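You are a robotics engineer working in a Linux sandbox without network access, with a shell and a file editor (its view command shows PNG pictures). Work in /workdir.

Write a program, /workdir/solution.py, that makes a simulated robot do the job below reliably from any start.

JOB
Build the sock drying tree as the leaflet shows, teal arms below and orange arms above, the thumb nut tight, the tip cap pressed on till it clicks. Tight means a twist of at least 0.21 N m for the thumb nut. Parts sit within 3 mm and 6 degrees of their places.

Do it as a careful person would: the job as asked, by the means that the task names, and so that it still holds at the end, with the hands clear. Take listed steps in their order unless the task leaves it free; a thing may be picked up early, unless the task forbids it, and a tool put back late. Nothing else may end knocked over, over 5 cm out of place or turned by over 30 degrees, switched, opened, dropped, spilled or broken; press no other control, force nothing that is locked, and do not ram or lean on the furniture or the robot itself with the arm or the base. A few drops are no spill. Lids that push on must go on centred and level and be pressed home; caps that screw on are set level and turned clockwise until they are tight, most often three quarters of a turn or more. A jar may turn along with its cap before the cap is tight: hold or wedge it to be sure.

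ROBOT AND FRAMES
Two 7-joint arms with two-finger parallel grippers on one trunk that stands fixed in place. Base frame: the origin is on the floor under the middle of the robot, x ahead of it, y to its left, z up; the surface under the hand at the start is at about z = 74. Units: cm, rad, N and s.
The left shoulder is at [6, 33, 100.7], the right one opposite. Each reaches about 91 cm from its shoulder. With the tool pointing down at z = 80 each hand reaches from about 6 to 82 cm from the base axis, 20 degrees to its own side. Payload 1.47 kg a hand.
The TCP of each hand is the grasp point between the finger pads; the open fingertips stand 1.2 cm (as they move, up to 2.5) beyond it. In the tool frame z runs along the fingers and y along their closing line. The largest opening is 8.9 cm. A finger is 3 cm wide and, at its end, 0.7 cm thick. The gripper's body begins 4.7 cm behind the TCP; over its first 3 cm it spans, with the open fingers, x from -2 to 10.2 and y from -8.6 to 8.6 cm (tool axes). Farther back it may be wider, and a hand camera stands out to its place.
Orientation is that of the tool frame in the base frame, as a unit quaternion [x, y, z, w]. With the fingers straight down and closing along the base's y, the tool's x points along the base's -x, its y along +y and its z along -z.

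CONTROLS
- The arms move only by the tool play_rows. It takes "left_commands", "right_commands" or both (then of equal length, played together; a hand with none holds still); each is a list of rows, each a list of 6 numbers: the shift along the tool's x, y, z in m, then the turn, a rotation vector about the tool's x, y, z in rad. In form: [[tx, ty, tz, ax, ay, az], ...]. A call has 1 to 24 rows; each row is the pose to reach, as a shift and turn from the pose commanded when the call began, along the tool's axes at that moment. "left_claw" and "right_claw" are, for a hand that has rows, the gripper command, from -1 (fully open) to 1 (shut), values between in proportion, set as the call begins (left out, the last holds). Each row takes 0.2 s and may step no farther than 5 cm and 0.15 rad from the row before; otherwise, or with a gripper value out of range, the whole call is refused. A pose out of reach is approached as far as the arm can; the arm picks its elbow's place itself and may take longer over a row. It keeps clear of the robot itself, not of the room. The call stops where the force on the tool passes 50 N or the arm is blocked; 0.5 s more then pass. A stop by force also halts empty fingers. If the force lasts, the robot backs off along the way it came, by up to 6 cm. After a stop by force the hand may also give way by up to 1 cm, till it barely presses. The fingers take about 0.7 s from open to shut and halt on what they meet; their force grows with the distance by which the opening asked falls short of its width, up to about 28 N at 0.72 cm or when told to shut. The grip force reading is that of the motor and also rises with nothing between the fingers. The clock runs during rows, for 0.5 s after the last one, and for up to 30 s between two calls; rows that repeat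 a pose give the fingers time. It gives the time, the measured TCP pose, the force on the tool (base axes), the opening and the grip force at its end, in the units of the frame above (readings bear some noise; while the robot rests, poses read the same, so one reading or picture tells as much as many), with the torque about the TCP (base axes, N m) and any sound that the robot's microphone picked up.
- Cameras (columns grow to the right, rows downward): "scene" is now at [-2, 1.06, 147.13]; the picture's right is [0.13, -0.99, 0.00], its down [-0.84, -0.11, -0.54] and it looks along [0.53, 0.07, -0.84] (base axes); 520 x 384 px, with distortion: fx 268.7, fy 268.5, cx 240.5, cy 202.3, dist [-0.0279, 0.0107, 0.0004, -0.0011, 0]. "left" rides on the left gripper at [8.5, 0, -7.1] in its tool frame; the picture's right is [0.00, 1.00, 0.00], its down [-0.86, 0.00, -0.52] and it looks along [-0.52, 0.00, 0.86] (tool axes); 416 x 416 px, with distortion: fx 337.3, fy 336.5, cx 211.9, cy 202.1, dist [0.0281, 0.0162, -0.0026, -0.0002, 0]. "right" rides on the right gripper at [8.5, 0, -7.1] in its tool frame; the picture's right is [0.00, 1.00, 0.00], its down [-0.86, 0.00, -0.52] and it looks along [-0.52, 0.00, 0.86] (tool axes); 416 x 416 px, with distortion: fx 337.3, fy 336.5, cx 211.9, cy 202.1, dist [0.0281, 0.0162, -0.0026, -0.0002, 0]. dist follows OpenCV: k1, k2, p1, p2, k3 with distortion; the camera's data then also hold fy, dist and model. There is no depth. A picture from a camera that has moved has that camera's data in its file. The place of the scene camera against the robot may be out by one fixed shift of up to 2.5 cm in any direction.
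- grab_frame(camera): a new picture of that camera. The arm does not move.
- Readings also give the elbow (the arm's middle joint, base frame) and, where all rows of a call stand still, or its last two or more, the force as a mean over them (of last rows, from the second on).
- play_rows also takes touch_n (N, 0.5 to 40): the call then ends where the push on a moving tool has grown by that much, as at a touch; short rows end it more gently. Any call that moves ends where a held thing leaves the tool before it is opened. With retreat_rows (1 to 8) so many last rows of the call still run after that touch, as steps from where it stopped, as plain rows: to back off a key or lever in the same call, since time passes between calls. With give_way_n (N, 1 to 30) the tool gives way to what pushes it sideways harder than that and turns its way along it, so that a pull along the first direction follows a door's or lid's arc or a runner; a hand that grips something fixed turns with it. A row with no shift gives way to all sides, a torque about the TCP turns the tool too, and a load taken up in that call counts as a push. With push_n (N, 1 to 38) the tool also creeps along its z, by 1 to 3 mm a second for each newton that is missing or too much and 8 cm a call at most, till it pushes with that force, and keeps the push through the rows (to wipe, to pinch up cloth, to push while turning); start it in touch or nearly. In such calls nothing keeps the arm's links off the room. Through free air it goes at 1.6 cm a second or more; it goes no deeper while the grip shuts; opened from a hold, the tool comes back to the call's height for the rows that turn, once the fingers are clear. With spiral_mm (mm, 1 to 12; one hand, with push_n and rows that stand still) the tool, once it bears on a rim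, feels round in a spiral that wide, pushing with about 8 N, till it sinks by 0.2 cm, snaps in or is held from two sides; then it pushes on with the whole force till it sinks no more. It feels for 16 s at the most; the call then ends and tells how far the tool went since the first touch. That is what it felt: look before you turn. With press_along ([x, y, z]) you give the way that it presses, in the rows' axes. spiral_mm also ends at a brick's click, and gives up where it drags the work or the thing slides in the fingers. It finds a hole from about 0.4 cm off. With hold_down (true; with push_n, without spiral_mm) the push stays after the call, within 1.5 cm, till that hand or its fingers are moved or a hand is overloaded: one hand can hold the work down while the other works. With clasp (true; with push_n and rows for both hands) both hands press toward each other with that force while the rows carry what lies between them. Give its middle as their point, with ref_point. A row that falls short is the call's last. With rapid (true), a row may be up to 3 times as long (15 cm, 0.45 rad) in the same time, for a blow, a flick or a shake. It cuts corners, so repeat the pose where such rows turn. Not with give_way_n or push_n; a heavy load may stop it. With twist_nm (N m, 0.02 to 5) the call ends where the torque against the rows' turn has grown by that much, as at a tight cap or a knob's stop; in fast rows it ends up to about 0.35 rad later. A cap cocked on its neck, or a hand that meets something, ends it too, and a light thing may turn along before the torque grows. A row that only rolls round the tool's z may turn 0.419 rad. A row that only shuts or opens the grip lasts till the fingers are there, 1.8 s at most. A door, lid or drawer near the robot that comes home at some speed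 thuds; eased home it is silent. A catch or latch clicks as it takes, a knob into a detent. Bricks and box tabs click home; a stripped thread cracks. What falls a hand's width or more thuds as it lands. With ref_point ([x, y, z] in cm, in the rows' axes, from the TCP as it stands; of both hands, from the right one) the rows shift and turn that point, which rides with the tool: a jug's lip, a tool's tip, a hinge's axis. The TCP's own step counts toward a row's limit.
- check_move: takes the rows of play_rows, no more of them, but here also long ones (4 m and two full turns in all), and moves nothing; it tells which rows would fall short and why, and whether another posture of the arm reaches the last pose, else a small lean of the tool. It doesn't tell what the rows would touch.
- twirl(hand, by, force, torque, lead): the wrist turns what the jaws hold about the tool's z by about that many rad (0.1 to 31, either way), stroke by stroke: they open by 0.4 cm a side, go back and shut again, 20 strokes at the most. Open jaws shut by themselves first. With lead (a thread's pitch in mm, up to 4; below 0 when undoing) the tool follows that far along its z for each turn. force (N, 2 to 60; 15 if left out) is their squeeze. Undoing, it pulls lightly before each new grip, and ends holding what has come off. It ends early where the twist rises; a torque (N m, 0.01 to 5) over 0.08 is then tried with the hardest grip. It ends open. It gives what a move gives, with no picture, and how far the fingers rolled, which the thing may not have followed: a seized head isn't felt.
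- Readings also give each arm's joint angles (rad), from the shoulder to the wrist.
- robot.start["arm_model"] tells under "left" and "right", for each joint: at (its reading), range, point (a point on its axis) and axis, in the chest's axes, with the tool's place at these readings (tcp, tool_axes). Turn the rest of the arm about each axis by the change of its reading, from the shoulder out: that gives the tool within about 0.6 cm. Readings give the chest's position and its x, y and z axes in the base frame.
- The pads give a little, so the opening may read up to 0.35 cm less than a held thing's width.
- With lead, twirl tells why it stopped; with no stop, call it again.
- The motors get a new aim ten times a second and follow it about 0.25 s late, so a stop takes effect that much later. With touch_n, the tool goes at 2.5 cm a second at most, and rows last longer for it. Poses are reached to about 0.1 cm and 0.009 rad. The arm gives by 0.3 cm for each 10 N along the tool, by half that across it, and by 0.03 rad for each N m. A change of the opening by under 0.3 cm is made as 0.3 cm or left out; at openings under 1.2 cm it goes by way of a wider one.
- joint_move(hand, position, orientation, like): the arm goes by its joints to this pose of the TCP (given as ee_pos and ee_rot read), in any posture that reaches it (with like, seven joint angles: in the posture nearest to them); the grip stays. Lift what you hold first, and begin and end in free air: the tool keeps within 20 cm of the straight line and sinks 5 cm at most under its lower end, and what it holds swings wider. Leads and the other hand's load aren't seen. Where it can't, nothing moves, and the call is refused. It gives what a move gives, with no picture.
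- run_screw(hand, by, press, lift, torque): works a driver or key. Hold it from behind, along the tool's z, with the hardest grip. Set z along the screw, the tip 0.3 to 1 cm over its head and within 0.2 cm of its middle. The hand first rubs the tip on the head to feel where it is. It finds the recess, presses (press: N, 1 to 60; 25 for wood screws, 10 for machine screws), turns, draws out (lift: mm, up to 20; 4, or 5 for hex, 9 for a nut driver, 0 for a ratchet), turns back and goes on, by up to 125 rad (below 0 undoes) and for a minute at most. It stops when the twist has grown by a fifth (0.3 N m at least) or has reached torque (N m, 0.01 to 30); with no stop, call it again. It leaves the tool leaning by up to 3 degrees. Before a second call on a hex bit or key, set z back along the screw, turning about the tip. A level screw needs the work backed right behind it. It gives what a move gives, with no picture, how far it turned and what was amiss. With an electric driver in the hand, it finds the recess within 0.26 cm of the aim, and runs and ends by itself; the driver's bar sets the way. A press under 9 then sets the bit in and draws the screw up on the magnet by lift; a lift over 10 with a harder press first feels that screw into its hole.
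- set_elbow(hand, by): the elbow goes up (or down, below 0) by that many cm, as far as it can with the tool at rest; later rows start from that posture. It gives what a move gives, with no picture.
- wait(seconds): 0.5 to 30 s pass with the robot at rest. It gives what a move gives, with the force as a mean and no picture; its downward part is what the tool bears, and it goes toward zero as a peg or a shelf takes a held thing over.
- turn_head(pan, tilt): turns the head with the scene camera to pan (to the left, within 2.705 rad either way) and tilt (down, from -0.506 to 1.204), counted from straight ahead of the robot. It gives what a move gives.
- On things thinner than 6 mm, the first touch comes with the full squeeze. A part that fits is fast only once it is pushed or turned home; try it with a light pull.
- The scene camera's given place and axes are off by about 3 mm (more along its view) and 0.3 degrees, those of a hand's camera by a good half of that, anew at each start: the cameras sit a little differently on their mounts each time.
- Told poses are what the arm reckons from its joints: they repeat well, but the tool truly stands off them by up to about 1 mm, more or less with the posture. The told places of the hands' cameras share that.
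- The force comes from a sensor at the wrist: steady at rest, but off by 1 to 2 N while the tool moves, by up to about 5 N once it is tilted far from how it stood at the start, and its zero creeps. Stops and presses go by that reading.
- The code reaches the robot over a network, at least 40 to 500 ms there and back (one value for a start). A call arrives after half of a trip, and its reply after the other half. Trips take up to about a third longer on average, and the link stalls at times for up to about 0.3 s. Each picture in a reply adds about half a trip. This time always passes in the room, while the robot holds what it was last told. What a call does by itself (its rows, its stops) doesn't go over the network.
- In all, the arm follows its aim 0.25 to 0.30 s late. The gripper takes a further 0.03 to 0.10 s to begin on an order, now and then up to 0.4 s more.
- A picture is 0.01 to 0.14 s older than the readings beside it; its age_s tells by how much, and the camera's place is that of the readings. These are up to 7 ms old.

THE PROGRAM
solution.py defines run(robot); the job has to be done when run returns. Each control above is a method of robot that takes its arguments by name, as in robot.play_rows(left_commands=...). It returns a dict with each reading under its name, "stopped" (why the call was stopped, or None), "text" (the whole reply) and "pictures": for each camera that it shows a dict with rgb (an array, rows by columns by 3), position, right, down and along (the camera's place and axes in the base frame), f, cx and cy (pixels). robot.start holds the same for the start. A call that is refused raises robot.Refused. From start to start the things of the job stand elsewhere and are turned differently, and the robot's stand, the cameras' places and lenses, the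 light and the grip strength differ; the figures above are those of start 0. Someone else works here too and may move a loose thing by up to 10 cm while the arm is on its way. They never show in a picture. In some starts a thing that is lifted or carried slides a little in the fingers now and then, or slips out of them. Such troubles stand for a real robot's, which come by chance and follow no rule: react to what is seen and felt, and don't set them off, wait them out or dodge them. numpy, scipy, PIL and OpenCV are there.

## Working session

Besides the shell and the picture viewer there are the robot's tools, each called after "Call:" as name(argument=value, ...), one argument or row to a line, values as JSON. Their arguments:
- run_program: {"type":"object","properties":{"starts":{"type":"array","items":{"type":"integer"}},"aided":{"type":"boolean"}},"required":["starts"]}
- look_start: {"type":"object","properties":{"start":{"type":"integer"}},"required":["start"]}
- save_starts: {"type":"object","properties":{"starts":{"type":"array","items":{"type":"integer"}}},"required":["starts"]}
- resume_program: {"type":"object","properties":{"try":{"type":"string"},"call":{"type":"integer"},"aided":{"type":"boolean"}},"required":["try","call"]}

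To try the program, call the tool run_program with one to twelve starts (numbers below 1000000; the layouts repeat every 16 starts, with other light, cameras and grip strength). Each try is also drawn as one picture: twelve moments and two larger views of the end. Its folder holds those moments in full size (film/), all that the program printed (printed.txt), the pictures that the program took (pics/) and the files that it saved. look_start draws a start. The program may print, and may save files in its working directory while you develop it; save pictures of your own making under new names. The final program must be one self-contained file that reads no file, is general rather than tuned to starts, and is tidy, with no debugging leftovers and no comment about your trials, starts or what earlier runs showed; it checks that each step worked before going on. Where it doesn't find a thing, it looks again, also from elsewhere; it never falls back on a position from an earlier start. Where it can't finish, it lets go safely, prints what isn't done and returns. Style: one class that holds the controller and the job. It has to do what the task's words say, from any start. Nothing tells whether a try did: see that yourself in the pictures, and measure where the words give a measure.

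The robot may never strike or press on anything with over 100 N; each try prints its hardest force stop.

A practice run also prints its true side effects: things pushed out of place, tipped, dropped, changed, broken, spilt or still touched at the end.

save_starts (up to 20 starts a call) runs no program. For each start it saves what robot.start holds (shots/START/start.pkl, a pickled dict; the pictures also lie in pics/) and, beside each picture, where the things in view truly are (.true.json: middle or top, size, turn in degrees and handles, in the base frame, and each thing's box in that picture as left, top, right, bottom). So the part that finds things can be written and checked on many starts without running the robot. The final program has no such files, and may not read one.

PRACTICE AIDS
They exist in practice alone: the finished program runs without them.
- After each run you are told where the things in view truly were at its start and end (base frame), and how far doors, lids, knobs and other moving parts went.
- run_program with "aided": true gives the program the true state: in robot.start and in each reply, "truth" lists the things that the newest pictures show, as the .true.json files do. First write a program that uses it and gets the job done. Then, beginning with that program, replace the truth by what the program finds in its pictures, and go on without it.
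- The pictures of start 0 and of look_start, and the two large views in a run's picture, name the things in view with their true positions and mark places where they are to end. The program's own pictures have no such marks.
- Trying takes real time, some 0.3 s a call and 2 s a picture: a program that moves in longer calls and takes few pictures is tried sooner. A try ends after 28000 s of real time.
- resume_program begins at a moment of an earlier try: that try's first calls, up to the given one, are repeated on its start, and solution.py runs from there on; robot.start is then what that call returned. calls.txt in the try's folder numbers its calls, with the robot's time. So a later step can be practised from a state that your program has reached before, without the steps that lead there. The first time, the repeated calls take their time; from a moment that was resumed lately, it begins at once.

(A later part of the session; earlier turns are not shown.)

```bash
cd /workdir && cat src/f_build.py src/z_run.py; cat mk.py dev.py e4.py lg.sh
```

```text
    # ----------------------------------------------------------------- fitting

    def line_up(self, hand, part, seat):
        """Holds the part over its way in, by what the hand's camera shows; tells whether it does. The seat is in the stand's frame."""
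        for measured in (False, True):
            if not self.travel(hand, pose(Z * 2) @ self.entry(part, self.stand @ seat) @ inverse(part.grip)) or not self.holds(hand):
                return False
            if self.track_stand([self.check_grip(hand)]) or measured:
                break
            self.follow_stand(hand)
        seat = self.stand @ seat
        return self.held_way(hand, [seat]) is not None and self.trim(hand, self.entry(part, seat) @ inverse(part.grip))

    def sink(self, hand, caught, depth, pace):
        """Lowers the hand by depth, feeling for the hole if it stops before the part has caught; tells whether it got down."""
        start, level = self.aim[hand], self.tool(hand)[2, 3]

        def sunk():
            return level - self.tool(hand)[2, 3]

        self.line(hand, pose(-Z * min(depth, caught + 0.2)) @ start, pace, touch_n=3)
        got = sunk()
        for _ in range(2):
            if sunk() < caught and self.holds(hand):
                self.play(hand, [self.aim[hand]] * 2, push_n=2.5, spiral_mm=4, press_along=(-self.aim[hand][2, :3]).tolist())
                self.note("spiral", got=self.tool(hand)[:3, 3] - start[:3, 3], why=self.reply["stopped"])
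        if sunk() < caught or not self.holds(hand):
            return False
        self.shift(hand, -Z * (depth - sunk()), 0.25, touch_n=6)
        self.note("sink", caught=caught, depth=depth, first=got, got=self.tool(hand)[:3, 3] - start[:3, 3], force=self.force(hand))
        return sunk() > depth - 0.5 and self.holds(hand)

    def slide_in(self, hand, part, seat):
        """Lowers a part over the pole, or an arm's peg into its socket, as far as the hand can go."""
        travel = self.entry(part, seat)[2, 3] - seat[2, 3]
        if part.shape.kind == "arm":
            return self.sink(hand, 1.0, travel, 0.15)
        if part.shape.kind == "nut":
            return self.sink(hand, 1.6, travel - THREAD_LENGTH, 0.15)
        if part.shape.kind == "cap":
            return self.sink(hand, 1.2, travel - 0.15, 0.15)
        depth = self.lowest(self.aim[hand], hand_balls(self.gap(hand) + 0.5), self.world(hand), travel)
        return self.sink(hand, min(depth - 0.25, POLE_TOP - SHOULDER + 1.3), depth, 0.25)

    def confirm(self, hand, part, place):
        """Looks for the part at its place in the stand's frame, or higher up on the pole; tells whether it sits where it should."""
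        self.set_gap(hand, WIDEST)
        views = [self.look(hand)]
        for heading in (90, 20, None):
            views[-1].load = placed(part.shape.solids, part.pose)
            self.track_stand(views[-1:])
            views[-1].load, seat = [], self.stand @ place
            if part.shape.kind == "arm":
                guesses = [seat @ spin(Z, a) @ spin(Y, b) for a in (0, -3, 3, -6, 6) for b in (3, 0, 7)]
                spread = [0.08, 0.08, 0.1, 1, 3, 3]
            else:
                guesses = [pose(Z * up) @ seat for up in np.arange(0, self.entry(part, seat)[2, 3] - seat[2, 3], 0.3)]
                spread = [0.06, 0.06, 0.3, 2, 2, 3]
            result = best_fit(views, part.shape, guesses, spread, self.screens(part))
            filled, _, _ = coverage(views, [evidence(view, part.shape.colour, []) for view in views], part.shape, result.pose)
            distance, angle = apart(seat, result.pose)
            seen = result.match > 0.6 and result.count > 20 and filled > 0.5
            self.note("confirm", step=step_between(seat, result.pose), match=result.match, count=result.count, filled=filled)
            if seen and distance < 0.45 and angle < 12:
                part.pose = result.pose
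                return True
            view = heading and self.view_of(hand, self.middle(part), 22, SIDE[hand] * heading, 45)
            views += [view] if view else []
        part.pose = result.pose if seen else None
        return False

    def install(self, hand, part, seat):
        """Brings the held part to its seat and lets go; tells whether it sits there."""
        part.seat = inverse(self.stand) @ seat
        for _ in range(4):
            ready, seat = self.line_up(hand, part, part.seat), self.stand @ part.seat
            if ready and self.slide_in(hand, part, seat):
                self.let_go(hand, seat)
                if part.shape.kind == "nut":
                    self.screw_down(hand, seat)
                if part.shape.kind == "cap":
                    self.press_home(hand, seat)
                return self.confirm(hand, part, part.seat)
            if not self.holds(hand):
                return False
            if ready:
                self.shift(hand, Z * (self.entry(part, seat)[2, 3] - (self.aim[hand] @ part.grip)[2, 3]), 0.5)
            elif (other := self.held_way(hand, self.seats(part))) is not None:
                part.seat = inverse(self.stand) @ other
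        if self.holds(hand):
            self.put_down(hand)
        return False

    def straighten(self, arms, lead):
        """Checks that these arms point straight out, or lead degrees anticlockwise of that, and nips those that don't."""
        for _ in range(5):
            hand = min(SIDE, key=lambda hand: np.linalg.norm(self.aim[hand][:3, 3] - self.stand[:3, 3]))
            views = [self.view_of(hand, arms[0].pose[:3, 3], 34, SIDE[hand] * heading, 18) for heading in (20, 110)]
            views, errors = [view for view in views if view is not None], []
            if not views:
                return
            self.track_stand(views)
            seats = [self.stand @ spin(Z, lead) @ arm.seat for arm in arms]
            for arm, seat in zip(arms, seats):
                result = fit(views, arm.shape, arm.pose, [0.1, 0.1, 0.1, 1, 3, 3], (10, 6, 4, 3, 2, 1.5), self.screens(arm))
                arm.pose = result.pose
                errors.append(apply(inverse(seat), self.middle(arm))[1] * (result.match > 0.5))
                self.note("arm", match=result.match, side=errors[-1], step=step_between(seat, arm.pose))
            if abs(np.mean(errors)) < 0.09 and np.abs(errors).max() < 0.18:
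                return
            worst = np.abs(errors).argmax()
            self.nip(arms[worst], seats[worst])

    def nip(self, arm, seat):
        """Turns a fitted arm into line with its seat by shutting the fingers on it."""
        arm.pose = seat @ spin(Y, step_between(seat, arm.pose)[4] * 180 / math.pi)
        plan = self.plan(arm, [seat])
        if plan is not None:
            self.park(OTHER[plan.hand])
            self.set_gap(plan.hand, plan.gap)
            tool = arm.pose @ plan.grasp.tool
            if self.travel(plan.hand, tool @ pose(-Z * 5)) and self.close_on(plan.hand, tool, plan):
                self.set_gap(plan.hand, plan.gap)
                self.back_off(plan.hand)
            self.set_gap(plan.hand, WIDEST)

    def hover(self, hand, point):
        """Takes the hand, pointing straight down, to 3 cm over the point; gives its pose at the point."""
        options = [pose(point, turn(Z, heading) @ DOWN) for heading in range(0, 360, 30)]
        postures = [self.easy_posture(hand, pose(Z * 3) @ t) for t in options]
        for _, k in sorted((strain(q), k) for k, q in enumerate(postures) if q is not None):
            if self.travel(hand, pose(Z * 3) @ options[k]):
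                return options[k]
        raise RuntimeError("the top of the pole is out of reach")

    def wrist_room(self, hand):
        """How far the wrist may roll anticlockwise and clockwise."""
        joints = self.joints(hand)
        tool, _, axes = self.forward(hand, joints)
        angle = joints[6] * np.sign(axes[6] @ tool[:3, 2])
        return -2.6 - angle, 2.6 - angle

    def twist(self, hand):
        return self.reply[hand + "_wrist_torque"][2]

    def screw_down(self, hand, seat):
        """Runs the nut, which sits on the start of its thread, down and tightens it."""
        width = SHAPES["thumb nut"].width
        self.set_gap(hand, width + 1.2)
        self.trim(hand, self.hover(hand, seat[:3, 3] + Z * (THREAD_LENGTH + fingertip(width) - 0.35)))
        for _ in range(14):
            self.roll(hand, self.wrist_room(hand)[0])
            self.set_gap(hand, 0)
            left = max(0, self.aim[hand][2, 3] - (seat[2, 3] + fingertip(width) - 0.35))
            self.roll(hand, self.wrist_room(hand)[1], min(THREAD_PITCH, left), twist_nm=0.1)
            snug = self.reply["stopped"] and left < 0.3
            self.note("stroke", left=left, twist=self.twist(hand), force=self.force(hand), why=self.reply["stopped"])
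            self.set_gap(hand, width + 1.2)
            if snug:
                break
        for attempt in range(5):
            self.roll(hand, self.wrist_room(hand)[0] + 1.5 + 0.3 * attempt)
            self.reply = self.robot.twirl(hand=hand, by=0.9, force=20, torque=0.3, lead=THREAD_PITCH * 10)
            self.note("twirl", why=self.reply["stopped"])
            self.aim[hand] = self.tool(hand)
            self.twist_borne = max(self.twist_borne, self.try_twist(hand))
            self.set_gap(hand, width + 1.2)
            if self.twist_borne > TIGHT + 0.035:
                break
        self.back_off(hand)

    def try_twist(self, hand):
        """Grips and turns little by little; gives the most twist that the nut bore."""
        zero, twists = self.twist(hand), [0.0]
        self.set_gap(hand, 0)
        while len(twists) < 10 and max(twists) < TIGHT + 0.06:
            self.roll(hand, 0.06)
            twists.append(self.twist(hand) - zero)
        self.note("twists", twists=twists, zero=zero)
        return max(twists)

    def press_home(self, hand, seat):
        """Presses the cap, which sits on the stud, with the shut fingertips until it clicks."""
        self.set_gap(hand, 0)
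        self.trim(hand, self.hover(hand, seat[:3, 3] + Z * (SHAPES["tip cap"].height / 2 + fingertip(0) + 0.9)))
        self.shift(hand, -Z * 1.5, 0.15, touch_n=3)
        for force in (12, 20, 28, 38, 38):
            if self.clicks == 0:
                self.play(hand, [self.aim[hand]] * 8, push_n=force, give_way_n=2)
                self.note("push", force=self.force(hand), at=self.tool(hand)[:3, 3], clicks=self.clicks)
        self.play(hand, [self.aim[hand]] * 8, push_n=1, give_way_n=2)
        self.shift(hand, Z * 4, 1.0)

    # --------------------------------------------------------------------- job

    def choose(self, name):
        """The loose part of this name to take next: one that lies on its side first, as it needs the most room in the tree."""
        def known():
            return [part for part in self.loose() if part.name == name and part.pose is not None]

        if not known():
            self.look_again()
        return min(known(), default=None, key=lambda part: (len(part.misses) // 2, abs(part.pose[2, 2]) > 0.7,
                                                           np.linalg.norm(self.middle(part) - self.stand[:3, 3])))

    def make_room(self, part):
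        """Moves aside a loose part that lies next to this one."""
        middle = self.middle(part)
        others = [other for other in self.loose() if other is not part and other.pose is not None]
        for other in sorted(others, key=lambda other: np.linalg.norm(self.middle(other) - middle))[:2]:
            views = other.pose is not None and np.linalg.norm(self.middle(other) - middle) < 12 and self.inspect(other)
            if views and self.set_aside(other, views):
                return

    def clear_shadow(self):
        """Moves the parts that would lie under the lower arms out to where a hand can get at them."""
        arms = stack([solid for a in (0, 90) for solid in placed([block([-14.5, -0.5, -5], [14.5, 0.5, 10])], self.stand @ spin(Z, a))])
        for part in self.loose():
            if part.name != "teal arm" and part.pose is not None and clearance(np.array([[*self.middle(part), 2.0]]), arms) < 4:
                views = self.inspect(part)
                if views:
                    self.set_aside(part, views)

    def add(self, name):
        """Puts a part of this name in its place in the tree."""
        for _ in range(12):
            part = self.choose(name)
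            views = part and self.inspect(part)
            plan = views and self.fetch(part, views)
            if plan and self.install(plan.hand, part, plan.seat):
                part.fitted = True
                return part
        raise RuntimeError(f"the {name} could not be fitted")

    def build(self):
        self.survey()
        for name, group in itertools.groupby(STEPS):
            if name == "teal arm":
                self.clear_shadow()
            if name == "tip cap":
                self.clicks = 0
            added = [self.add(name) for _ in group]
            if len(added) > 1:
                self.straighten(added, NUT_DRAG if name == "orange arm" else 0)

    def finish(self):
        """Lets go of anything still held, takes the hands away and tells what isn't done."""
        for hand in SIDE:
            if self.holds(hand):
                self.put_down(hand)
        for hand in SIDE:
            self.park(hand)
        undone = STEPS[len(self.fitted()):]
        if self.twist_borne < TIGHT:
            undone.append("tightening the thumb nut")
        if "tip cap" not in undone and not self.clicks:
            undone.append("clicking the tip cap home")
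        print("Not done: " + ", ".join(undone) if undone else "The tree is built.")

    def note(self, tag, **values):
        pass


def run(robot):
    tree = SockTree(robot)
    try:
        tree.build()
    except Exception as trouble:
        print(f"Stopped: {trouble}")
    tree.finish()
import sys,glob
src=''.join(open(f).read() for f in sorted(glob.glob('/workdir/src/[a-y]_*.py')))
open('/workdir/core.py','w').write(src)
if len(sys.argv)>1:
    out=src+'\n'+open('/workdir/dev.py').read()+'\n'+open(sys.argv[1]).read()
else: out=src+open('/workdir/src/z_run.py').read()
open('/workdir/solution.py','w').write(out)
compile(out,'solution.py','exec')
import pickle,time
np.set_printoptions(suppress=True,precision=2,linewidth=220)
T0=time.time()
class Dev(SockTree):
    n=0; truth=[]; SAVE=True
    def look(s,camera,tag=''):
        g=s.robot.grab_frame; box={}
        class R:
            def grab_frame(_,camera): box['r']=g(camera=camera); return box['r']
        rb=s.robot; s.robot=R()
        try: v=SockTree.look(s,camera)
        finally: s.robot=rb
        s.truth=box['r'].get('truth') or []
        if s.SAVE:
            p=dict(box['r']['pictures'][camera]); p.update(fitted=len(s.fitted()),held=s.held.get(camera) and (s.held[camera].name,s.held[camera].grip),stand=s.stand,truth=s.truth,hand=v.hand,white=s.white.get(camera),frame=v.frame,fingers=v.fingers,tool=getattr(v,'tool',None),t=s.reply['t'])
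            pickle.dump(p,open(f'{s.n:03d}_{camera}{tag}.pkl','wb'))
        v.n=s.n; s.n+=1
        return v
    def rep(s,h,tag):
        l=s.reply; print(tag,l['t'],l[h+'_ee_pos'],'F',l[h+'_contact_force'],'T',l[h+'_wrist_torque'],'gap',l[h+'_finger_gap'],l[h+'_finger_force'],(l['stopped'] or '')[:110],[x for x in l['text'].split('\n') if not x.startswith(('left_','right_','chest','head','t:','left joints','right joints','stopped'))])
    def note(s,tag,**k):
        def f(n,v):
            if n in('step','change','error'): v=np.array(v)*[1,1,1,57.3,57.3,57.3]
            if isinstance(v,str): return v[20:90] if len(v)>30 else v
            if isinstance(v,(tuple,list,np.ndarray)): return '['+' '.join(f'{float(x):.2f}'.rstrip('0').rstrip('.') for x in v)+']'
            return f'{v:.2f}' if isinstance(v,float) else str(v)
        print(f' {time.time()-T0:.0f}/{time.process_time():.0f}',tag,' '.join(f'{n}={f(n,v)}' for n,v in k.items()))
    def send(s,hand,steps,gap=None,**o):
        ok=SockTree.send(s,hand,steps,gap,**o)
        if not ok and not {'touch_n','push_n','twist_nm'}&set(o): print('   PLAY failed',hand,s.robot.k,(s.reply['stopped'] or 'short')[:150],s.tool(hand)[:3,3],'gap',s.gap(hand))
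        for x in s.reply['text'].split('\n'):
            if x.startswith('heard'): print('  ',x,s.robot.k)
        return ok
    def travel(s,hand,goal):
        t=time.process_time(); ok=SockTree.travel(s,hand,goal)
        if time.process_time()-t>3: print('   slow travel',ok,round(time.process_time()-t),goal[:3,3])
        return ok
    def add(s,name):
        p=SockTree.add(s,name); show(s,p); print(f'== {len(s.fitted())} t={s.reply["t"]} calls={s.robot.k}')
        try: save(s,str(len(s.fitted())))
        except Exception as e: print(e)
        return p
    def tr(s,name):
        for t in s.truth:
            if name in t['name']: print('   truth',t['name'],t['centre'],t['yaw'],t['tilt'])
class Counter:
    def __init__(s,r): s.r=r; s.k=0; s.start=r.start; s.Refused=r.Refused
    def __getattr__(s,name):
        f=getattr(s.r,name)
        def g(**kw):
            s.k+=1; return f(**kw)
        return g
def save(s,tag):
    d={k:v for k,v in s.__dict__.items() if k!='robot'}; d['reply']={k:v for k,v in s.reply.items() if k!='pictures'}
    pickle.dump((s.robot.k,d),open(f'state_{tag}.pk','wb'))
def restore(robot,f):
    s=Dev.__new__(Dev); k,d=pickle.load(open(f,'rb')); s.__dict__.update(d); s.robot=Counter(robot); s.robot.k=k
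    for p in s.parts: p.shape=SHAPES[p.name]
    return s
def dstep(a,b): return step_between(a,b)*[1,1,1,57.3,57.3,57.3]
def show(s,p):
    sh=p.shape; c=apply(p.pose,[sh.length/2-.31,0,-.94]) if sh.kind=='arm' else p.pose[:3,3]
    T=[t for t in s.truth if all(w in t['name'] for w in p.name.split())]
    t=min(T,key=lambda t:np.linalg.norm(c-t['centre'])) if T else None
    print('   ',p.name,c,'yaw %.1f tilt %.1f'%(math.degrees(math.atan2(p.pose[1,0],p.pose[0,0])),math.degrees(math.acos(min(1,abs(p.pose[2,2]))))),'| truth',t and (t['centre'],t['yaw'],t['tilt']))
def tree(s):
    for t in s.truth:
        if abs(t['centre'][0]-s.stand[0,3])<12 and abs(t['centre'][1]-s.stand[1,3])<12 and t['centre'][2]>80: print('  ',t['name'],np.array(t['centre'])-s.stand[:3,3]*[1,1,0],t['yaw'],t['tilt'])
import traceback,sys,io
def run(robot):
    log=open('log.txt','w',buffering=1); out=sys.stdout; sys.stdout=log
    s=Dev(Counter(robot)); err=''
    try: s.build()
    except Exception: err=traceback.format_exc(); print(err)
    try:
        s.follow_stand('left' if s.aim['left'][1,3]<40 else 'right'); tree(s)
    except Exception: print(traceback.format_exc())
    sys.stdout=out; s.finish(); print(err[-300:],f'real {time.time()-T0:.0f} cpu {time.process_time():.0f} twist {s.twist_borne:.2f}')
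#!/bin/bash
# unusual lines of a run's log
grep -v "stand match=0.[6-9]\|stand match=1\|confirm step\|^    \|grip match=0.[6-9]\|grip match=1\| sink caught\|stroke left\| arm match\|heard: thud\|twirl why=st rose\|^   [a-z]* [a-z]* .*\] .* [0-9]*$" runs/$1/log.txt | sed 's/why=.*//' | cut -c1-${2:-140}
```

```bash
cd /workdir && ls runs/029_start42 | head -8; ls runs/029_start42 | wc -l; ./lg.sh 029_start42 150 | grep -v "out of reach" | head -150
```

```text
000_scene.pkl
001_left.pkl
002_left.pkl
003_left.pkl
004_left.pkl
005_left.pkl
006_left.pkl
007_left.pkl
242
 230/29 pick name=long spacer hand=left at=[55.41 20.89 77.72] grasp=[0 0 4.03] tilt=0 cost=0.44
 255/29 pick name=long spacer hand=left at=[55.4 20.89 77.69] grasp=[0 0 4.03] tilt=0 cost=0.37
== 1 t=180.5 calls=114
 342/32 pick name=teal hub hand=left at=[38.77 41.29 75.85] grasp=[-0.13 -0.23 2.08] tilt=15 cost=3.93
 435/32 spiral got=[-0.2 0.09 -8.62] 
 450/33 stand match=0.59 count=253 shift=[-0.01 -0.2 -0.05]
== 2 t=245.5 calls=148
 468/38 pick name=short spacer hand=right at=[56.97 -1.99 75.46] grasp=[-1.8 0 1.31] tilt=75 cost=5.61
 518/42 pick name=teal arm hand=left at=[40.81 28.27 78.79] grasp=[5 0 1.29] tilt=0 cost=1.84
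== 3 t=334.9 calls=200
 575/47 pick name=teal arm hand=right at=[31.81 28.38 78.99] grasp=[5 0 1.29] tilt=0 cost=3.21
== 4 t=381.3 calls=227
 647/53 pick name=teal arm hand=right at=[27.3 28.27 78.86] grasp=[5 0 1.29] tilt=0 cost=3.35
== 5 t=437.9 calls=259
 699/54 pick name=teal arm hand=left at=[52.18 39.3 78.22] grasp=[3.73 -0 1.26] tilt=15 cost=1.81
 787/59 put down name=teal arm at=[45.8 38.18 78.09]
 796/60 pick name=teal arm hand=left at=[45.79 38.15 78.23] grasp=[4.23 -0 1.26] tilt=15 cost=1.88
 881/65 put down name=teal arm at=[45.86 38.2 78.12]
 891/66 pick name=teal arm hand=left at=[45.95 38.2 78.18] grasp=[3.73 -0 1.26] tilt=15 cost=2.81
 989/73 put down name=teal arm at=[45.82 38.17 78.09]
 998/73 pick name=teal arm hand=left at=[45.83 38.14 78.22] grasp=[5.23 -0 1.26] tilt=15 cost=2.14
 1079/78 put down name=teal arm at=[45.83 38.18 78.09]
 1090/81 pick name=teal arm hand=left at=[45.98 38.19 78.23] grasp=[10.5 0 1.29] tilt=0 cost=3.38
== 6 t=693.6 calls=482
 1196/84 review name=thumb nut filled=0.00 seen=2.27
 1251/87 pick name=lock disc hand=right at=[49.34 -21.32 76.4] grasp=[0 0 1.56] tilt=0 cost=0.94
 1271/88 pick name=lock disc hand=right at=[49.34 -21.3 76.38] grasp=[0 0 1.56] tilt=0 cost=0.83
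 1344/88 spiral got=[-0.09 -0.16 -7.49] 
== 7 t=841.3 calls=604
 1368/89 review name=thumb nut filled=0.21 seen=2.43
 1430/96 pick name=short spacer hand=right at=[57 -1.99 75.46] grasp=[-1.81 0 0.49] tilt=75 cost=5.51
 1509/100 put down name=short spacer at=[57 -1.99 75.47]
 1532/104 pick name=short spacer hand=right at=[57.04 -2 75.48] grasp=[-1.88 0 1.5] tilt=90 cost=5.74
 1582/111 pick name=short spacer hand=right at=[57 -2 75.52] grasp=[-2.14 0.57 0.59] tilt=75 cost=6.15
== 8 t=1035.8 calls=740
 1656/113 pick name=orange hub hand=right at=[45.03 -37.53 75.64] grasp=[0.12 -0.44 1.39] tilt=15 cost=1.34
== 9 t=1081.9 calls=765
 1722/114 pick name=orange arm hand=right at=[36.56 -19.81 79.07] grasp=[5.27 0 1.26] tilt=15 cost=2.27
== 10 t=1128.0 calls=792
 1788/118 pick name=orange arm hand=left at=[27.27 -21.46 78.95] grasp=[4 0 1.29] tilt=0 cost=3.00
 1986/119 put down name=orange arm at=[29.8 -9.83 78.1]
 2003/120 pick name=orange arm hand=right at=[29.92 -9.93 78.32] grasp=[2.77 0 1.26] tilt=15 cost=1.67
== 11 t=1264.6 calls=879
 2097/122 pick name=orange arm hand=right at=[56.36 -28.78 77.38] grasp=[3.5 0 1.29] tilt=0 cost=1.20
   PLAY failed right 894 stopped in row 11 (right hand): the held thing left the tool; the commanded pose is now the measured one [ 45.26 -13.52  96.9
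 2118/123 dropped name=orange arm at=[45.26 -13.52 96.99]
 2133/123 moved name=orange arm by=[4.86 -6.23 -0.89]
 2144/124 no plan name=orange arm at=[49.58 -20.63 76.79] axis=[0.96 -0.27 0.04]
 2148/128 pick name=orange arm hand=right at=[49.58 -20.63 76.79] grasp=[7.6 -2.05 -0.95] tilt=90 cost=3.39
 2179/130 meeting at=[33.33 30.94 89.14] grasp=[3 0 1.29]
 2245/131 put down name=orange arm at=[35.82 27.25 81.11]
 2263/137 pick name=orange arm hand=left at=[35.71 -35.63 78.21] grasp=[2.76 0 1.69] tilt=30 cost=4.26
 2282/137 close failed error=[0.06 -0.27 -0.99 -0.83 0.08 0.37]
   PLAY failed left 947 short [ 36.69 -34.09  82.59] gap 2.75
 2306/144 pick name=orange arm hand=right at=[35.88 -35.11 78.75] grasp=[4.63 -0 1.03] tilt=45 cost=2.44
 2399/145 spiral got=[-0.16 0.16 -2.21] 
== 12 t=1442.2 calls=979
 2428/146 moved name=orange arm by=[1.81 6.21 -3.27]
 2436/147 no plan name=orange arm at=[37.34 28.24 77.32] axis=[0.8 0.59 -0]
 2439/151 pick name=orange arm hand=right at=[37.34 28.24 77.32] grasp=[3.18 -2.36 -0.95] tilt=90 cost=5.63
 2475/153 meeting at=[32.08 -23.31 89.14] grasp=[7 0 1.29]
 2505/155 put down name=orange arm at=[29.89 30.24 75.76]
 2540/158 missed name=orange arm views=2
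 2574/163 missed name=orange arm views=4
 2666/169 no plan name=orange arm at=[29.5 29.9 75.57] axis=[-0.01 1 0.02]
 2695/172 no plan name=orange arm at=[29.07 29.94 75.39] axis=[-0.01 1 0]
 2724/175 no plan name=orange arm at=[30.18 29.85 75.8] axis=[-0.01 1 -0]
 2727/178 pick name=orange arm hand=left at=[30.18 29.85 75.8] grasp=[7.52 -2.48 -0.95] tilt=90 cost=5.39
 2763/181 meeting at=[47.58 -18.32 89.14] grasp=[2.77 0 1.26]
 2946/182 spiral got=[-0.05 -0.09 -0.93] 
 3119/182 spiral got=[-0.18 -0.1 -1.07] 
 3343/182 spiral got=[-0.17 0.17 -0.88] 
 3517/183 spiral got=[-0.38 0.34 -0.92] 
 3583/183 spiral got=[0.07 0.03 -0.9] 
 3734/183 spiral got=[-0.12 0.12 -1.06] 
 3862/183 spiral got=[0.12 0.19 -0.92] 
 3958/183 spiral got=[0.19 0.2 -1.01] 
 3979/184 put down name=orange arm at=[35.8 -29.84 78.08]
 3987/185 pick name=orange arm hand=right at=[35.21 -29.85 78.36] grasp=[2.77 0 1.26] tilt=15 cost=1.62
== 13 t=1987.0 calls=1225
 4080/194 pick name=lock disc hand=left at=[49.3 27.7 76.2] grasp=[0 0 1.56] tilt=0 cost=1.51
== 14 t=2066.7 calls=1270
 4131/196 pick name=thumb nut hand=left at=[22.85 0.2 75.1] grasp=[0.34 -0 2.19] tilt=30 cost=5.00
 4303/196 spiral got=[-0.32 0.43 -3.12] 
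   PLAY failed left 1306 short [ 40.04   2.97 100.41] gap 4.15
 4890/197 twists twists=[0 0.32] zero=0.01
== 15 t=2243.3 calls=1337
 4928/201 pick name=tip cap hand=right at=[28.43 10.47 76.3] grasp=[0.17 -0.04 2.25] tilt=15 cost=5.51
 4999/202 spiral got=[-0.06 -0.06 -1.69] 
 5035/202 push force=[-1.8 -2.4 12.2] at=[40.31 3.13 103.33] clicks=0
 5050/202 push force=[-1.5 -2.3 20.1] at=[40.28 3.11 103.31] clicks=0
   heard: snap 1377
 5066/202 push force=[-0.6 -0.7 27] at=[40.26 3.05 103.18] clicks=1
== 16 t=2332.5 calls=1381
 5096/204 follow match=0.83 step=[-0.04 0.02 -0.01 -0.01 -0 0]
```

```bash
cd /workdir && awk '/ 699\/54/,/== 6/' runs/029_start42/log.txt | cut -c1-170 | head -70; echo ....; awk '/== 9/,/== 13/' runs/029_start42/log.txt | cut -c1-170 | grep -v "stand match=0.[7-9]" | head -130
```

```text
 699/54 pick name=teal arm hand=left at=[52.18 39.3 78.22] grasp=[3.73 -0 1.26] tilt=15 cost=1.81
 719/55 out of reach at=[39.76 -2.54 92.78]
 721/55 out of reach at=[39.76 -2.54 92.78]
 724/55 out of reach at=[39.76 -2.54 92.78]
 726/55 out of reach at=[39.76 -2.54 92.78]
 728/55 out of reach at=[39.76 -2.54 92.78]
 730/55 out of reach at=[39.76 -2.54 92.78]
 733/55 out of reach at=[39.76 -2.54 92.78]
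 735/55 out of reach at=[39.76 -2.54 92.78]
 737/56 out of reach at=[39.76 -2.54 92.78]
 739/56 out of reach at=[39.76 -2.54 92.78]
 740/56 out of reach at=[39.76 -2.54 92.78]
 742/56 out of reach at=[39.76 -2.54 92.78]
 745/56 out of reach at=[39.76 -2.54 92.78]
 747/56 out of reach at=[39.76 -2.54 92.78]
 749/57 out of reach at=[39.76 -2.54 92.78]
 751/57 out of reach at=[39.76 -2.54 92.78]
 752/57 out of reach at=[39.76 -2.54 92.78]
 754/57 out of reach at=[39.76 -2.54 92.78]
 757/57 out of reach at=[39.76 -2.54 92.78]
 759/57 out of reach at=[39.76 -2.54 92.78]
 761/57 out of reach at=[39.76 -2.54 92.78]
 762/57 out of reach at=[39.76 -2.54 92.78]
 764/57 out of reach at=[39.76 -2.54 92.78]
 767/58 out of reach at=[39.76 -2.54 92.78]
 775/59 grip match=1.00 count=59 change=[-0.01 -0.01 -0.03 -0.02 1.48 0.04]
 787/59 put down name=teal arm at=[45.8 38.18 78.09]
 796/60 pick name=teal arm hand=left at=[45.79 38.15 78.23] grasp=[4.23 -0 1.26] tilt=15 cost=1.88
 814/60 out of reach at=[39.76 -3.04 92.78]
 816/60 out of reach at=[39.76 -3.04 92.78]
 818/60 out of reach at=[39.76 -3.04 92.78]
 820/60 out of reach at=[39.76 -3.04 92.78]
 822/61 out of reach at=[39.76 -3.04 92.78]
 824/61 out of reach at=[39.76 -3.04 92.78]
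 827/61 out of reach at=[39.76 -3.04 92.78]
 829/61 out of reach at=[39.76 -3.04 92.78]
 831/61 out of reach at=[39.76 -3.04 92.78]
 832/61 out of reach at=[39.76 -3.04 92.78]
 834/61 out of reach at=[39.76 -3.04 92.78]
 836/62 out of reach at=[39.76 -3.04 92.78]
 839/62 out of reach at=[39.76 -3.04 92.78]
 841/62 out of reach at=[39.76 -3.04 92.78]
 842/62 out of reach at=[39.76 -3.04 92.78]
 844/62 out of reach at=[39.76 -3.04 92.78]
 846/62 out of reach at=[39.76 -3.04 92.78]
 848/62 out of reach at=[39.76 -3.04 92.78]
 851/63 out of reach at=[39.76 -3.04 92.78]
 853/63 out of reach at=[39.76 -3.04 92.78]
 854/63 out of reach at=[39.76 -3.04 92.78]
 856/63 out of reach at=[39.76 -3.04 92.78]
 858/63 out of reach at=[39.76 -3.04 92.78]
 860/63 out of reach at=[39.76 -3.04 92.78]
 871/65 grip match=0.97 count=65 change=[-0.15 -0.01 -0.05 0 1.41 0.02]
 881/65 put down name=teal arm at=[45.86 38.2 78.12]
 891/66 pick name=teal arm hand=left at=[45.95 38.2 78.18] grasp=[3.73 -0 1.26] tilt=15 cost=2.81
 907/67 out of reach at=[39.76 -2.54 92.78]
 908/67 out of reach at=[39.76 -2.54 92.78]
 911/67 out of reach at=[39.76 -2.54 92.78]
 912/67 out of reach at=[39.76 -2.54 92.78]
 914/67 out of reach at=[39.76 -2.54 92.78]
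 916/67 out of reach at=[39.76 -2.54 92.78]
 920/68 out of reach at=[39.76 -2.54 92.78]
 922/68 out of reach at=[39.76 -2.54 92.78]
 924/68 out of reach at=[39.76 -2.54 92.78]
 925/68 out of reach at=[39.76 -2.54 92.78]
 927/68 out of reach at=[39.76 -2.54 92.78]
 929/68 out of reach at=[39.76 -2.54 92.78]
 931/69 out of reach at=[39.76 -2.54 92.78]
 933/69 out of reach at=[39.76 -2.54 92.78]
 935/69 out of reach at=[39.76 -2.54 92.78]
....
== 9 t=1081.9 calls=765
 1722/114 pick name=orange arm hand=right at=[36.56 -19.81 79.07] grasp=[5.27 0 1.26] tilt=15 cost=2.27
 1748/115 grip match=0.92 count=26 change=[0.02 0 -0.02 0.02 0.62 0.07]
 1767/115 sink caught=1.00 depth=2.00 first=1.23 got=[0.06 0 -1.82] force=[0.1 -0.1 2.6]
 1777/115 confirm step=[0.1 -0.01 0.11 0.09 6.98 0.09] match=0.94 count=80 filled=1.00
    orange arm [44.48  7.82 94.26] yaw 45.1 tilt 7.0 | truth ([44.4, 7.8, 94.1], 45.0, 7)
== 10 t=1128.0 calls=792
 1788/118 pick name=orange arm hand=left at=[27.27 -21.46 78.95] grasp=[4 0 1.29] tilt=0 cost=3.00
 1827/118 grip match=0.82 count=68 change=[0.15 0.01 -0.17 0.01 -0 -0.02]
 1827/118 stand match=0.66 count=118 shift=[-0.04 0 -0.06]
 1852/118 sink caught=1.00 depth=2.00 first=1.06 got=[-0.02 0.04 -1.16] force=[-1.7 0.8 -0.2]
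 1863/118 grip match=0.85 count=68 change=[0.2 0.01 -0.33 0.01 -0.88 -0.04]
 1863/118 stand match=0.68 count=120 shift=[-0.03 -0.01 -0.06]
 1885/118 sink caught=1.00 depth=2.00 first=1.05 got=[0.03 -0.02 -1.13] force=[-0.1 0.1 2.3]
 1897/118 grip match=0.84 count=68 change=[0.21 0.01 -0.38 -0.06 -1.11 -0.02]
 1920/118 sink caught=1.00 depth=2.00 first=1.06 got=[0.02 0.01 -1.19] force=[-0.5 0.6 2.5]
 1932/118 grip match=0.81 count=69 change=[0.23 0.01 -0.36 -0.06 -0.88 -0.09]
 1956/118 sink caught=1.00 depth=2.00 first=1.10 got=[-0.02 -0.03 -1.2] force=[-0.4 0.9 1.6]
 1972/119 grip match=0.79 count=68 change=[0.19 0.02 -0.42 -0.2 -1.52 -0.14]
 1986/119 put down name=orange arm at=[29.8 -9.83 78.1]
 2003/120 pick name=orange arm hand=right at=[29.92 -9.93 78.32] grasp=[2.77 0 1.26] tilt=15 cost=1.67
 2042/121 grip match=0.93 count=56 change=[-0.02 -0.01 0.07 -0.02 1.52 -0]
 2073/121 sink caught=1.00 depth=2.00 first=1.22 got=[0.04 0.02 -1.91] force=[-0.3 -0.3 0.2]
 2083/121 confirm step=[-0.03 -0.01 -0.01 0.02 4.35 0.27] match=0.82 count=85 filled=0.37
 2087/122 confirm step=[0.02 -0.06 0.02 -0.11 4.84 0.27] match=0.87 count=179 filled=0.83
    orange arm [44.45 -1.38 94.33] yaw -44.7 tilt 4.8 | truth ([44.4, -1.5, 94.2], -45.0, 6)
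== 11 t=1264.6 calls=879
 2097/122 pick name=orange arm hand=right at=[56.36 -28.78 77.38] grasp=[3.5 0 1.29] tilt=0 cost=1.20
   PLAY failed right 894 stopped in row 11 (right hand): the held thing left the tool; the commanded pose is now the measured one [ 45.26 -13.52  96.99] gap 0.0
   heard: thud 894
 2118/123 dropped name=orange arm at=[45.26 -13.52 96.99]
 2133/123 moved name=orange arm by=[4.86 -6.23 -0.89]
 2144/124 no plan name=orange arm at=[49.58 -20.63 76.79] axis=[0.96 -0.27 0.04]
 2148/128 pick name=orange arm hand=right at=[49.58 -20.63 76.79] grasp=[7.6 -2.05 -0.95] tilt=90 cost=3.39
 2179/130 meeting at=[33.33 30.94 89.14] grasp=[3 0 1.29]
 2194/130 grip match=0.94 count=65 change=[-0.02 0.18 -0.06 -3.41 0.06 -0.95]
 2198/130 out of reach at=[38.93 30.73 93.19]
 2200/130 out of reach at=[38.93 30.73 93.19]
 2202/130 out of reach at=[38.93 30.73 93.19]
 2204/130 out of reach at=[38.93 30.73 93.19]
 2206/130 out of reach at=[38.93 30.73 93.19]
 2208/131 out of reach at=[38.93 30.73 93.19]
 2245/131 put down name=orange arm at=[35.82 27.25 81.11]
 2263/137 pick name=orange arm hand=left at=[35.71 -35.63 78.21] grasp=[2.76 0 1.69] tilt=30 cost=4.26
 2282/137 close failed error=[0.06 -0.27 -0.99 -0.83 0.08 0.37]
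   PLAY failed left 947 short [ 36.69 -34.09  82.59] gap 2.75
 2287/138 out of reach at=[34.34 -41.58 95.37]
 2289/138 out of reach at=[34.34 -41.58 95.37]
 2291/139 out of reach at=[34.34 -41.58 95.37]
 2300/141 out of reach at=[32.82 -35.08 90.81]
 2306/144 pick name=orange arm hand=right at=[35.88 -35.11 78.75] grasp=[4.63 -0 1.03] tilt=45 cost=2.44
 2338/145 grip match=1.00 count=24 change=[-0.24 0 -0.11 -0.03 -0.48 0.02]
 2399/145 spiral got=[-0.16 0.16 -2.21] why=ght hand): it sank and bears again, or is held from two sides; the com
 2407/145 sink caught=1.00 depth=2.00 first=0.64 got=[-0.14 0.15 -2.08] force=[-0.2 -0.5 0.3]
   heard: thud 976
 2414/145 confirm step=[0.01 0.2 0 -0.21 0.19 -2.9] match=0.75 count=32 filled=0.51
    orange arm [35.09  7.97 94.68] yaw 132.1 tilt 0.3 | truth ([44.5, 7.7, 94.3], 45.0, 3)
== 12 t=1442.2 calls=979
 2428/146 moved name=orange arm by=[1.81 6.21 -3.27]
 2436/147 no plan name=orange arm at=[37.34 28.24 77.32] axis=[0.8 0.59 -0]
 2439/151 pick name=orange arm hand=right at=[37.34 28.24 77.32] grasp=[3.18 -2.36 -0.95] tilt=90 cost=5.63
 2475/153 meeting at=[32.08 -23.31 89.14] grasp=[7 0 1.29]
 2486/155 grip match=0.67 count=69 change=[-0.03 -0.17 -0.01 3.55 -0.2 1.7]
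 2505/155 put down name=orange arm at=[29.89 30.24 75.76]
 2540/158 missed name=orange arm views=2
 2574/163 missed name=orange arm views=4
 2666/169 no plan name=orange arm at=[29.5 29.9 75.57] axis=[-0.01 1 0.02]
 2695/172 no plan name=orange arm at=[29.07 29.94 75.39] axis=[-0.01 1 0]
 2724/175 no plan name=orange arm at=[30.18 29.85 75.8] axis=[-0.01 1 -0]
 2727/178 pick name=orange arm hand=left at=[30.18 29.85 75.8] grasp=[7.52 -2.48 -0.95] tilt=90 cost=5.39
 2763/181 meeting at=[47.58 -18.32 89.14] grasp=[2.77 0 1.26]
 2780/181 grip match=0.82 count=55 change=[0 -0.33 0.14 2.08 1.87 1.88]
 2821/182 grip match=0.87 count=52 change=[-0.63 -0.01 0.14 -0.04 10.03 0.02]
 2946/182 spiral got=[-0.05 -0.09 -0.93] why=ght hand): it sank and bears again, or is held from two sides; the com
 3119/182 spiral got=[-0.18 -0.1 -1.07] why=None
 3132/182 sink caught=1.00 depth=2.00 first=0.82 got=[-0.14 -0.1 -1.07] force=[1 -1.6 1]
 3145/182 grip match=0.77 count=52 change=[-0.71 -0.02 0.11 -0.02 10.52 0.08]
 3343/182 spiral got=[-0.17 0.17 -0.88] why=None
 3517/183 spiral got=[-0.38 0.34 -0.92] why=None
 3529/183 grip match=0.76 count=54 change=[-0.82 -0.02 0.13 -0.08 10.43 0.12]
 3583/183 spiral got=[0.07 0.03 -0.9] why=ght hand): it sank and bears again, or is held from two sides; the com
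 3734/183 spiral got=[-0.12 0.12 -1.06] why=ght hand): it sank and bears again, or is held from two sides; the com
 3747/183 sink caught=1.00 depth=2.00 first=0.40 got=[-0.11 0.14 -1.08] force=[-0.5 -0.9 1.3]
 3757/183 grip match=0.83 count=54 change=[-0.94 -0.02 0.12 -0.06 10.11 0.13]
 3862/183 spiral got=[0.12 0.19 -0.92] why=ght hand): it sank and bears again, or is held from two sides; the com
 3958/183 spiral got=[0.19 0.2 -1.01] why=ght hand): it sank and bears again, or is held from two sides; the com
 3970/184 grip match=0.81 count=54 change=[-0.92 -0.02 0.13 -0.05 10.72 0.14]
 3979/184 put down name=orange arm at=[35.8 -29.84 78.08]
 3987/185 pick name=orange arm hand=right at=[35.21 -29.85 78.36] grasp=[2.77 0 1.26] tilt=15 cost=1.62
 4000/185 grip match=0.91 count=56 change=[-0.09 -0.01 -0.02 0.07 -0.46 0.02]
 4020/185 sink caught=1.00 depth=2.00 first=1.14 got=[-0 0.04 -2.09] force=[-0.1 -0.3 -0.2]
 4026/185 confirm step=[-0.03 -0.03 0.03 -0.11 2.53 0.1] match=0.85 count=84 filled=0.47
 4028/186 confirm step=[0.02 0 0.06 -0.15 2.96 -0.03] match=0.91 count=179 filled=0.87
    orange arm [35.17 -1.33 94.51] yaw -135.0 tilt 3.0 | truth ([35.2, -1.4, 94.4], -135.0, 3)
== 13 t=1987.0 calls=1225
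```

```bash
cd /workdir && awk '/== 13/,0' runs/029_start42/log.txt | cut -c1-170 | grep -v "stand match=0.[7-9]" | head -90; cat t16.py; cat data.py
```

```text
== 13 t=1987.0 calls=1225
 4035/186 arm match=0.91 side=-0.17 step=[0.09 -0.04 0.17 -0.81 3.79 -1.58]
 4035/186 arm match=0.84 side=-0.19 step=[0.19 -0.09 0.07 0.26 4.4 -1.28]
 4035/186 arm match=0.29 side=0.00 step=[0.06 0.24 0.03 0.07 4.48 -0.35]
 4035/186 arm match=0.69 side=-0.14 step=[0.09 -0.04 0 1.11 2.39 -1.18]
 4067/186 arm match=0.84 side=-0.01 step=[0.14 0 0.1 -0.76 5.13 -0.2]
 4067/186 arm match=0.87 side=-0.01 step=[0.02 -0.01 0.04 1.15 4.36 0.11]
 4067/186 arm match=0.31 side=-0.00 step=[0.12 0.15 0.11 0 9.42 -2.6]
 4067/186 arm match=0.83 side=-0.06 step=[0.05 -0.03 -0.07 1.39 2.86 -0.27]
 4080/194 pick name=lock disc hand=left at=[49.3 27.7 76.2] grasp=[0 0 1.56] tilt=0 cost=1.51
 4106/194 grip match=0.90 count=89 change=[-0.09 -0.01 -0.09 0.2 0.94 0]
 4114/194 sink caught=3.75 depth=4.00 first=3.96 got=[-0.06 -0.02 -4.11] force=[-1 0.8 0.5]
 4119/194 confirm step=[-0.02 -0 -0.41 -0.1 0.51 -0] match=0.85 count=88 filled=0.97
    lock disc [39.74  3.17 96.47] yaw -0.0 tilt 0.5 | truth ([39.8, 3.2, 96.7], -90.0, 0)
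== 14 t=2066.7 calls=1270
 4131/196 pick name=thumb nut hand=left at=[22.85 0.2 75.1] grasp=[0.34 -0 2.19] tilt=30 cost=5.00
 4152/196 grip match=0.88 count=49 change=[-0.13 -0.01 -0.05 0.06 0.18 -0.02]
 4153/196 stand match=0.64 count=59 shift=[0.24 -0.14 -0.01]
 4303/196 spiral got=[-0.32 0.43 -3.12] why=None
 4317/196 sink caught=1.60 depth=2.75 first=1.24 got=[-0.3 0.43 -3.11] force=[-0.1 0.8 0]
 4374/196 stroke left=0.70 twist=0.02 force=[2.9 5.3 3.2] why=None
 4444/196 stroke left=0.61 twist=0.02 force=[3.8 4.2 2.6] why=None
   PLAY failed left 1306 short [ 40.04   2.97 100.41] gap 4.15
 4507/196 stroke left=0.57 twist=0.04 force=[3.8 3.1 1.5] why=None
 4566/196 stroke left=0.45 twist=0.03 force=[4.1 2.2 0.7] why=None
 4616/196 stroke left=0.36 twist=0.03 force=[4.4 1.5 1.5] why=None
 4664/196 stroke left=0.22 twist=0.04 force=[3.4 1.6 1.3] why=None
 4737/196 stroke left=0.13 twist=0.05 force=[3.5 1.2 0.8] why=None
 4787/197 stroke left=0.01 twist=-0.09 force=[0.5 2.1 0.7] why=ft hand): the torque grew by the amount asked; the commanded pose is n
 4875/197 twirl why=st rose to the torque asked for
 4890/197 twists twists=[0 0.32] zero=0.01
 4899/197 stand match=0.60 count=121 shift=[0.16 0.03 -0.05]
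 4899/197 confirm step=[0 0.02 -0.44 1.28 -0.18 -0] match=0.75 count=52 filled=1.04
    thumb nut [40.17  3.08 97.39] yaw -45.0 tilt 1.3 | truth ([40.2, 3.1, 97.5], 2.0, 0)
== 15 t=2243.3 calls=1337
 4928/201 pick name=tip cap hand=right at=[28.43 10.47 76.3] grasp=[0.17 -0.04 2.25] tilt=15 cost=5.51
 4972/202 grip match=0.83 count=18 change=[-0.08 0 0.15 -0.08 -0.33 0]
 4999/202 spiral got=[-0.06 -0.06 -1.69] why=ght hand): it sank and bears again, or is held from two sides; the com
 5005/202 sink caught=1.20 depth=1.55 first=1.03 got=[-0.08 -0.03 -1.61] force=[-0.4 -0.5 -0.3]
 5035/202 push force=[-1.8 -2.4 12.2] at=[40.31 3.13 103.33] clicks=0
 5050/202 push force=[-1.5 -2.3 20.1] at=[40.28 3.11 103.31] clicks=0
   heard: snap 1377
 5066/202 push force=[-0.6 -0.7 27] at=[40.26 3.05 103.18] clicks=1
 5085/202 confirm step=[-0 -0.01 -0.03 -0.21 -0.72 -0] match=0.94 count=31 filled=0.84
    tip cap [40.23  3.13 99.9 ] yaw -120.0 tilt 0.7 | truth ([40.2, 3.1, 99.7], 107.0, 0)
== 16 t=2332.5 calls=1381
 5096/204 follow match=0.83 step=[-0.04 0.02 -0.01 -0.01 -0 0]
   long spacer [-0.   -0.05 81.9 ] 143.0 0
   teal hub [-0.   -0.05 86.5 ] -5.0 0
   teal clip arm [-8.    0.55 86.4 ] 176.0 0
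   teal clip arm [ 0.7   7.95 86.4 ] 85.0 0
   teal clip arm [-0.7  -8.15 86.4 ] -95.0 0
   teal clip arm [ 8.   -0.85 86.4 ] -6.0 0
   lock disc [-0.1  -0.05 96.5 ] -103.0 0
   short spacer [-0.   -0.05 91.3 ] -78.0 179
   orange hub [-0.   -0.05 94.6 ] 84.0 1
   orange clip arm [ 5.2   3.95 94.5 ] 37.0 0
   orange clip arm [-5.2  -4.15 94.5 ] -142.0 0
   orange clip arm [-2.8   3.35 81.1 ] -52.0 61
   orange clip arm [ 4.   -5.35 94.5 ] -53.0 0
   lock disc [-0.   -0.05 88.5 ] 12.0 0
   thumb nut [-0.   -0.05 97.5 ] 2.0 0
   yellow tip cap [-0.   -0.05 99.7 ] 107.0 0
import pickle,glob,sys,numpy as np
last=None; cur={}
for f in sorted(glob.glob(f'runs/{sys.argv[1]}/*.pkl')):
    p=pickle.load(open(f,'rb'))
    if p['fitted']<13: continue
    S=p['stand'][:3,3]
    for t in p['truth']:
        c=np.array(t['centre'])-S
        if abs(c[0])<10 and abs(c[1])<10 and c[2]>5:
            n=t['name']
            if 'arm' in n: k=n[0]+str(int(round(np.degrees(np.arctan2(c[1],c[0]))/45))%8); cur[k]=(t['yaw']+22.5)%45-22.5
            elif 'hub' in n: cur[n[0]+'H']=(t['yaw']+45)%90-45
            elif 'spacer' in n: cur[n[0]+'S']=t['yaw']
            elif 'nut' in n or 'disc' in n and c[2]>20: cur[n[:2]]=t['yaw']
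    s=' '.join(f'{k}:{v:.0f}' for k,v in sorted(cur.items()))
    if s!=last: print(p['t'],p['fitted'],s)
    last=s
from core import *
import pickle,glob,json
np.set_printoptions(suppress=True,precision=2,linewidth=220)
def loadview(f):
    p=pickle.load(open(f,'rb')); v=make_view(p); v.frame=p['frame']; v.hand=p['hand']; v.fingers=p["fingers"]; v.load=[]; v.tool=p['tool']; v.truth=p['truth']; v.name=f; v.rgb=p['rgb']; v.saved=p
    return v
def survey(n):
    d=sorted(glob.glob(f'runs/*_start{n}'))[0]; cal=pickle.load(open(d+'/cal.pk','rb'))
    vs=[loadview(f) for f in sorted(glob.glob(d+'/*.pkl'))]
    for v in vs:
        if v.hand: v.frame=v.told@cal['err'][v.hand]
    return vs,cal,json.load(open(f'shots/{n%16}/pics/000_scene.true.json'))['things']
def sheet(ims,f='v/a.png',W=1600):
    rows=[];cur=[];w=0
    for i in ims:
        if w+i.shape[1]>W and cur: rows.append(cur);cur=[];w=0
        cur.append(i);w+=i.shape[1]
    rows.append(cur); out=[]
    for r in rows:
        H=max(i.shape[0] for i in r); out.append(np.hstack([np.pad(i,((0,H-i.shape[0]),(0,0),(0,0))) for i in r]))
    W=max(a.shape[1] for a in out)
    cv2.imwrite(f,np.vstack([np.pad(a,((0,0),(0,W-a.shape[1]),(0,0))) for a in out]))
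def overlay(view,items,sc=3,pad=15,crop=True,gamma=.75):
    px=[expected_edges(view,s,t,()).pixels for s,t in items]; allp=np.vstack(px) if px else np.zeros((0,2))
    H,W=view.image.shape[:2]
    if crop and len(allp): lo=np.clip(allp.min(0)-pad,0,[W,H]).astype(int);hi=np.clip(allp.max(0)+pad,0,[W,H]).astype(int)
    else: lo=np.array([0,0]);hi=np.array([W,H])
    im=(255*(view.rgb[lo[1]:hi[1],lo[0]:hi[0],::-1]/255)**gamma).astype(np.uint8)
    im=cv2.resize(im,None,fx=sc,fy=sc,interpolation=cv2.INTER_CUBIC)
    for q in allp:
        c=(q-lo+0.5)*sc-0.5; cv2.circle(im,(int(c[0]*16),int(c[1]*16)),10,(0,0,255),-1,cv2.LINE_AA,4)
    return np.ascontiguousarray(im[::-1,::-1]) if view.hand else im
```

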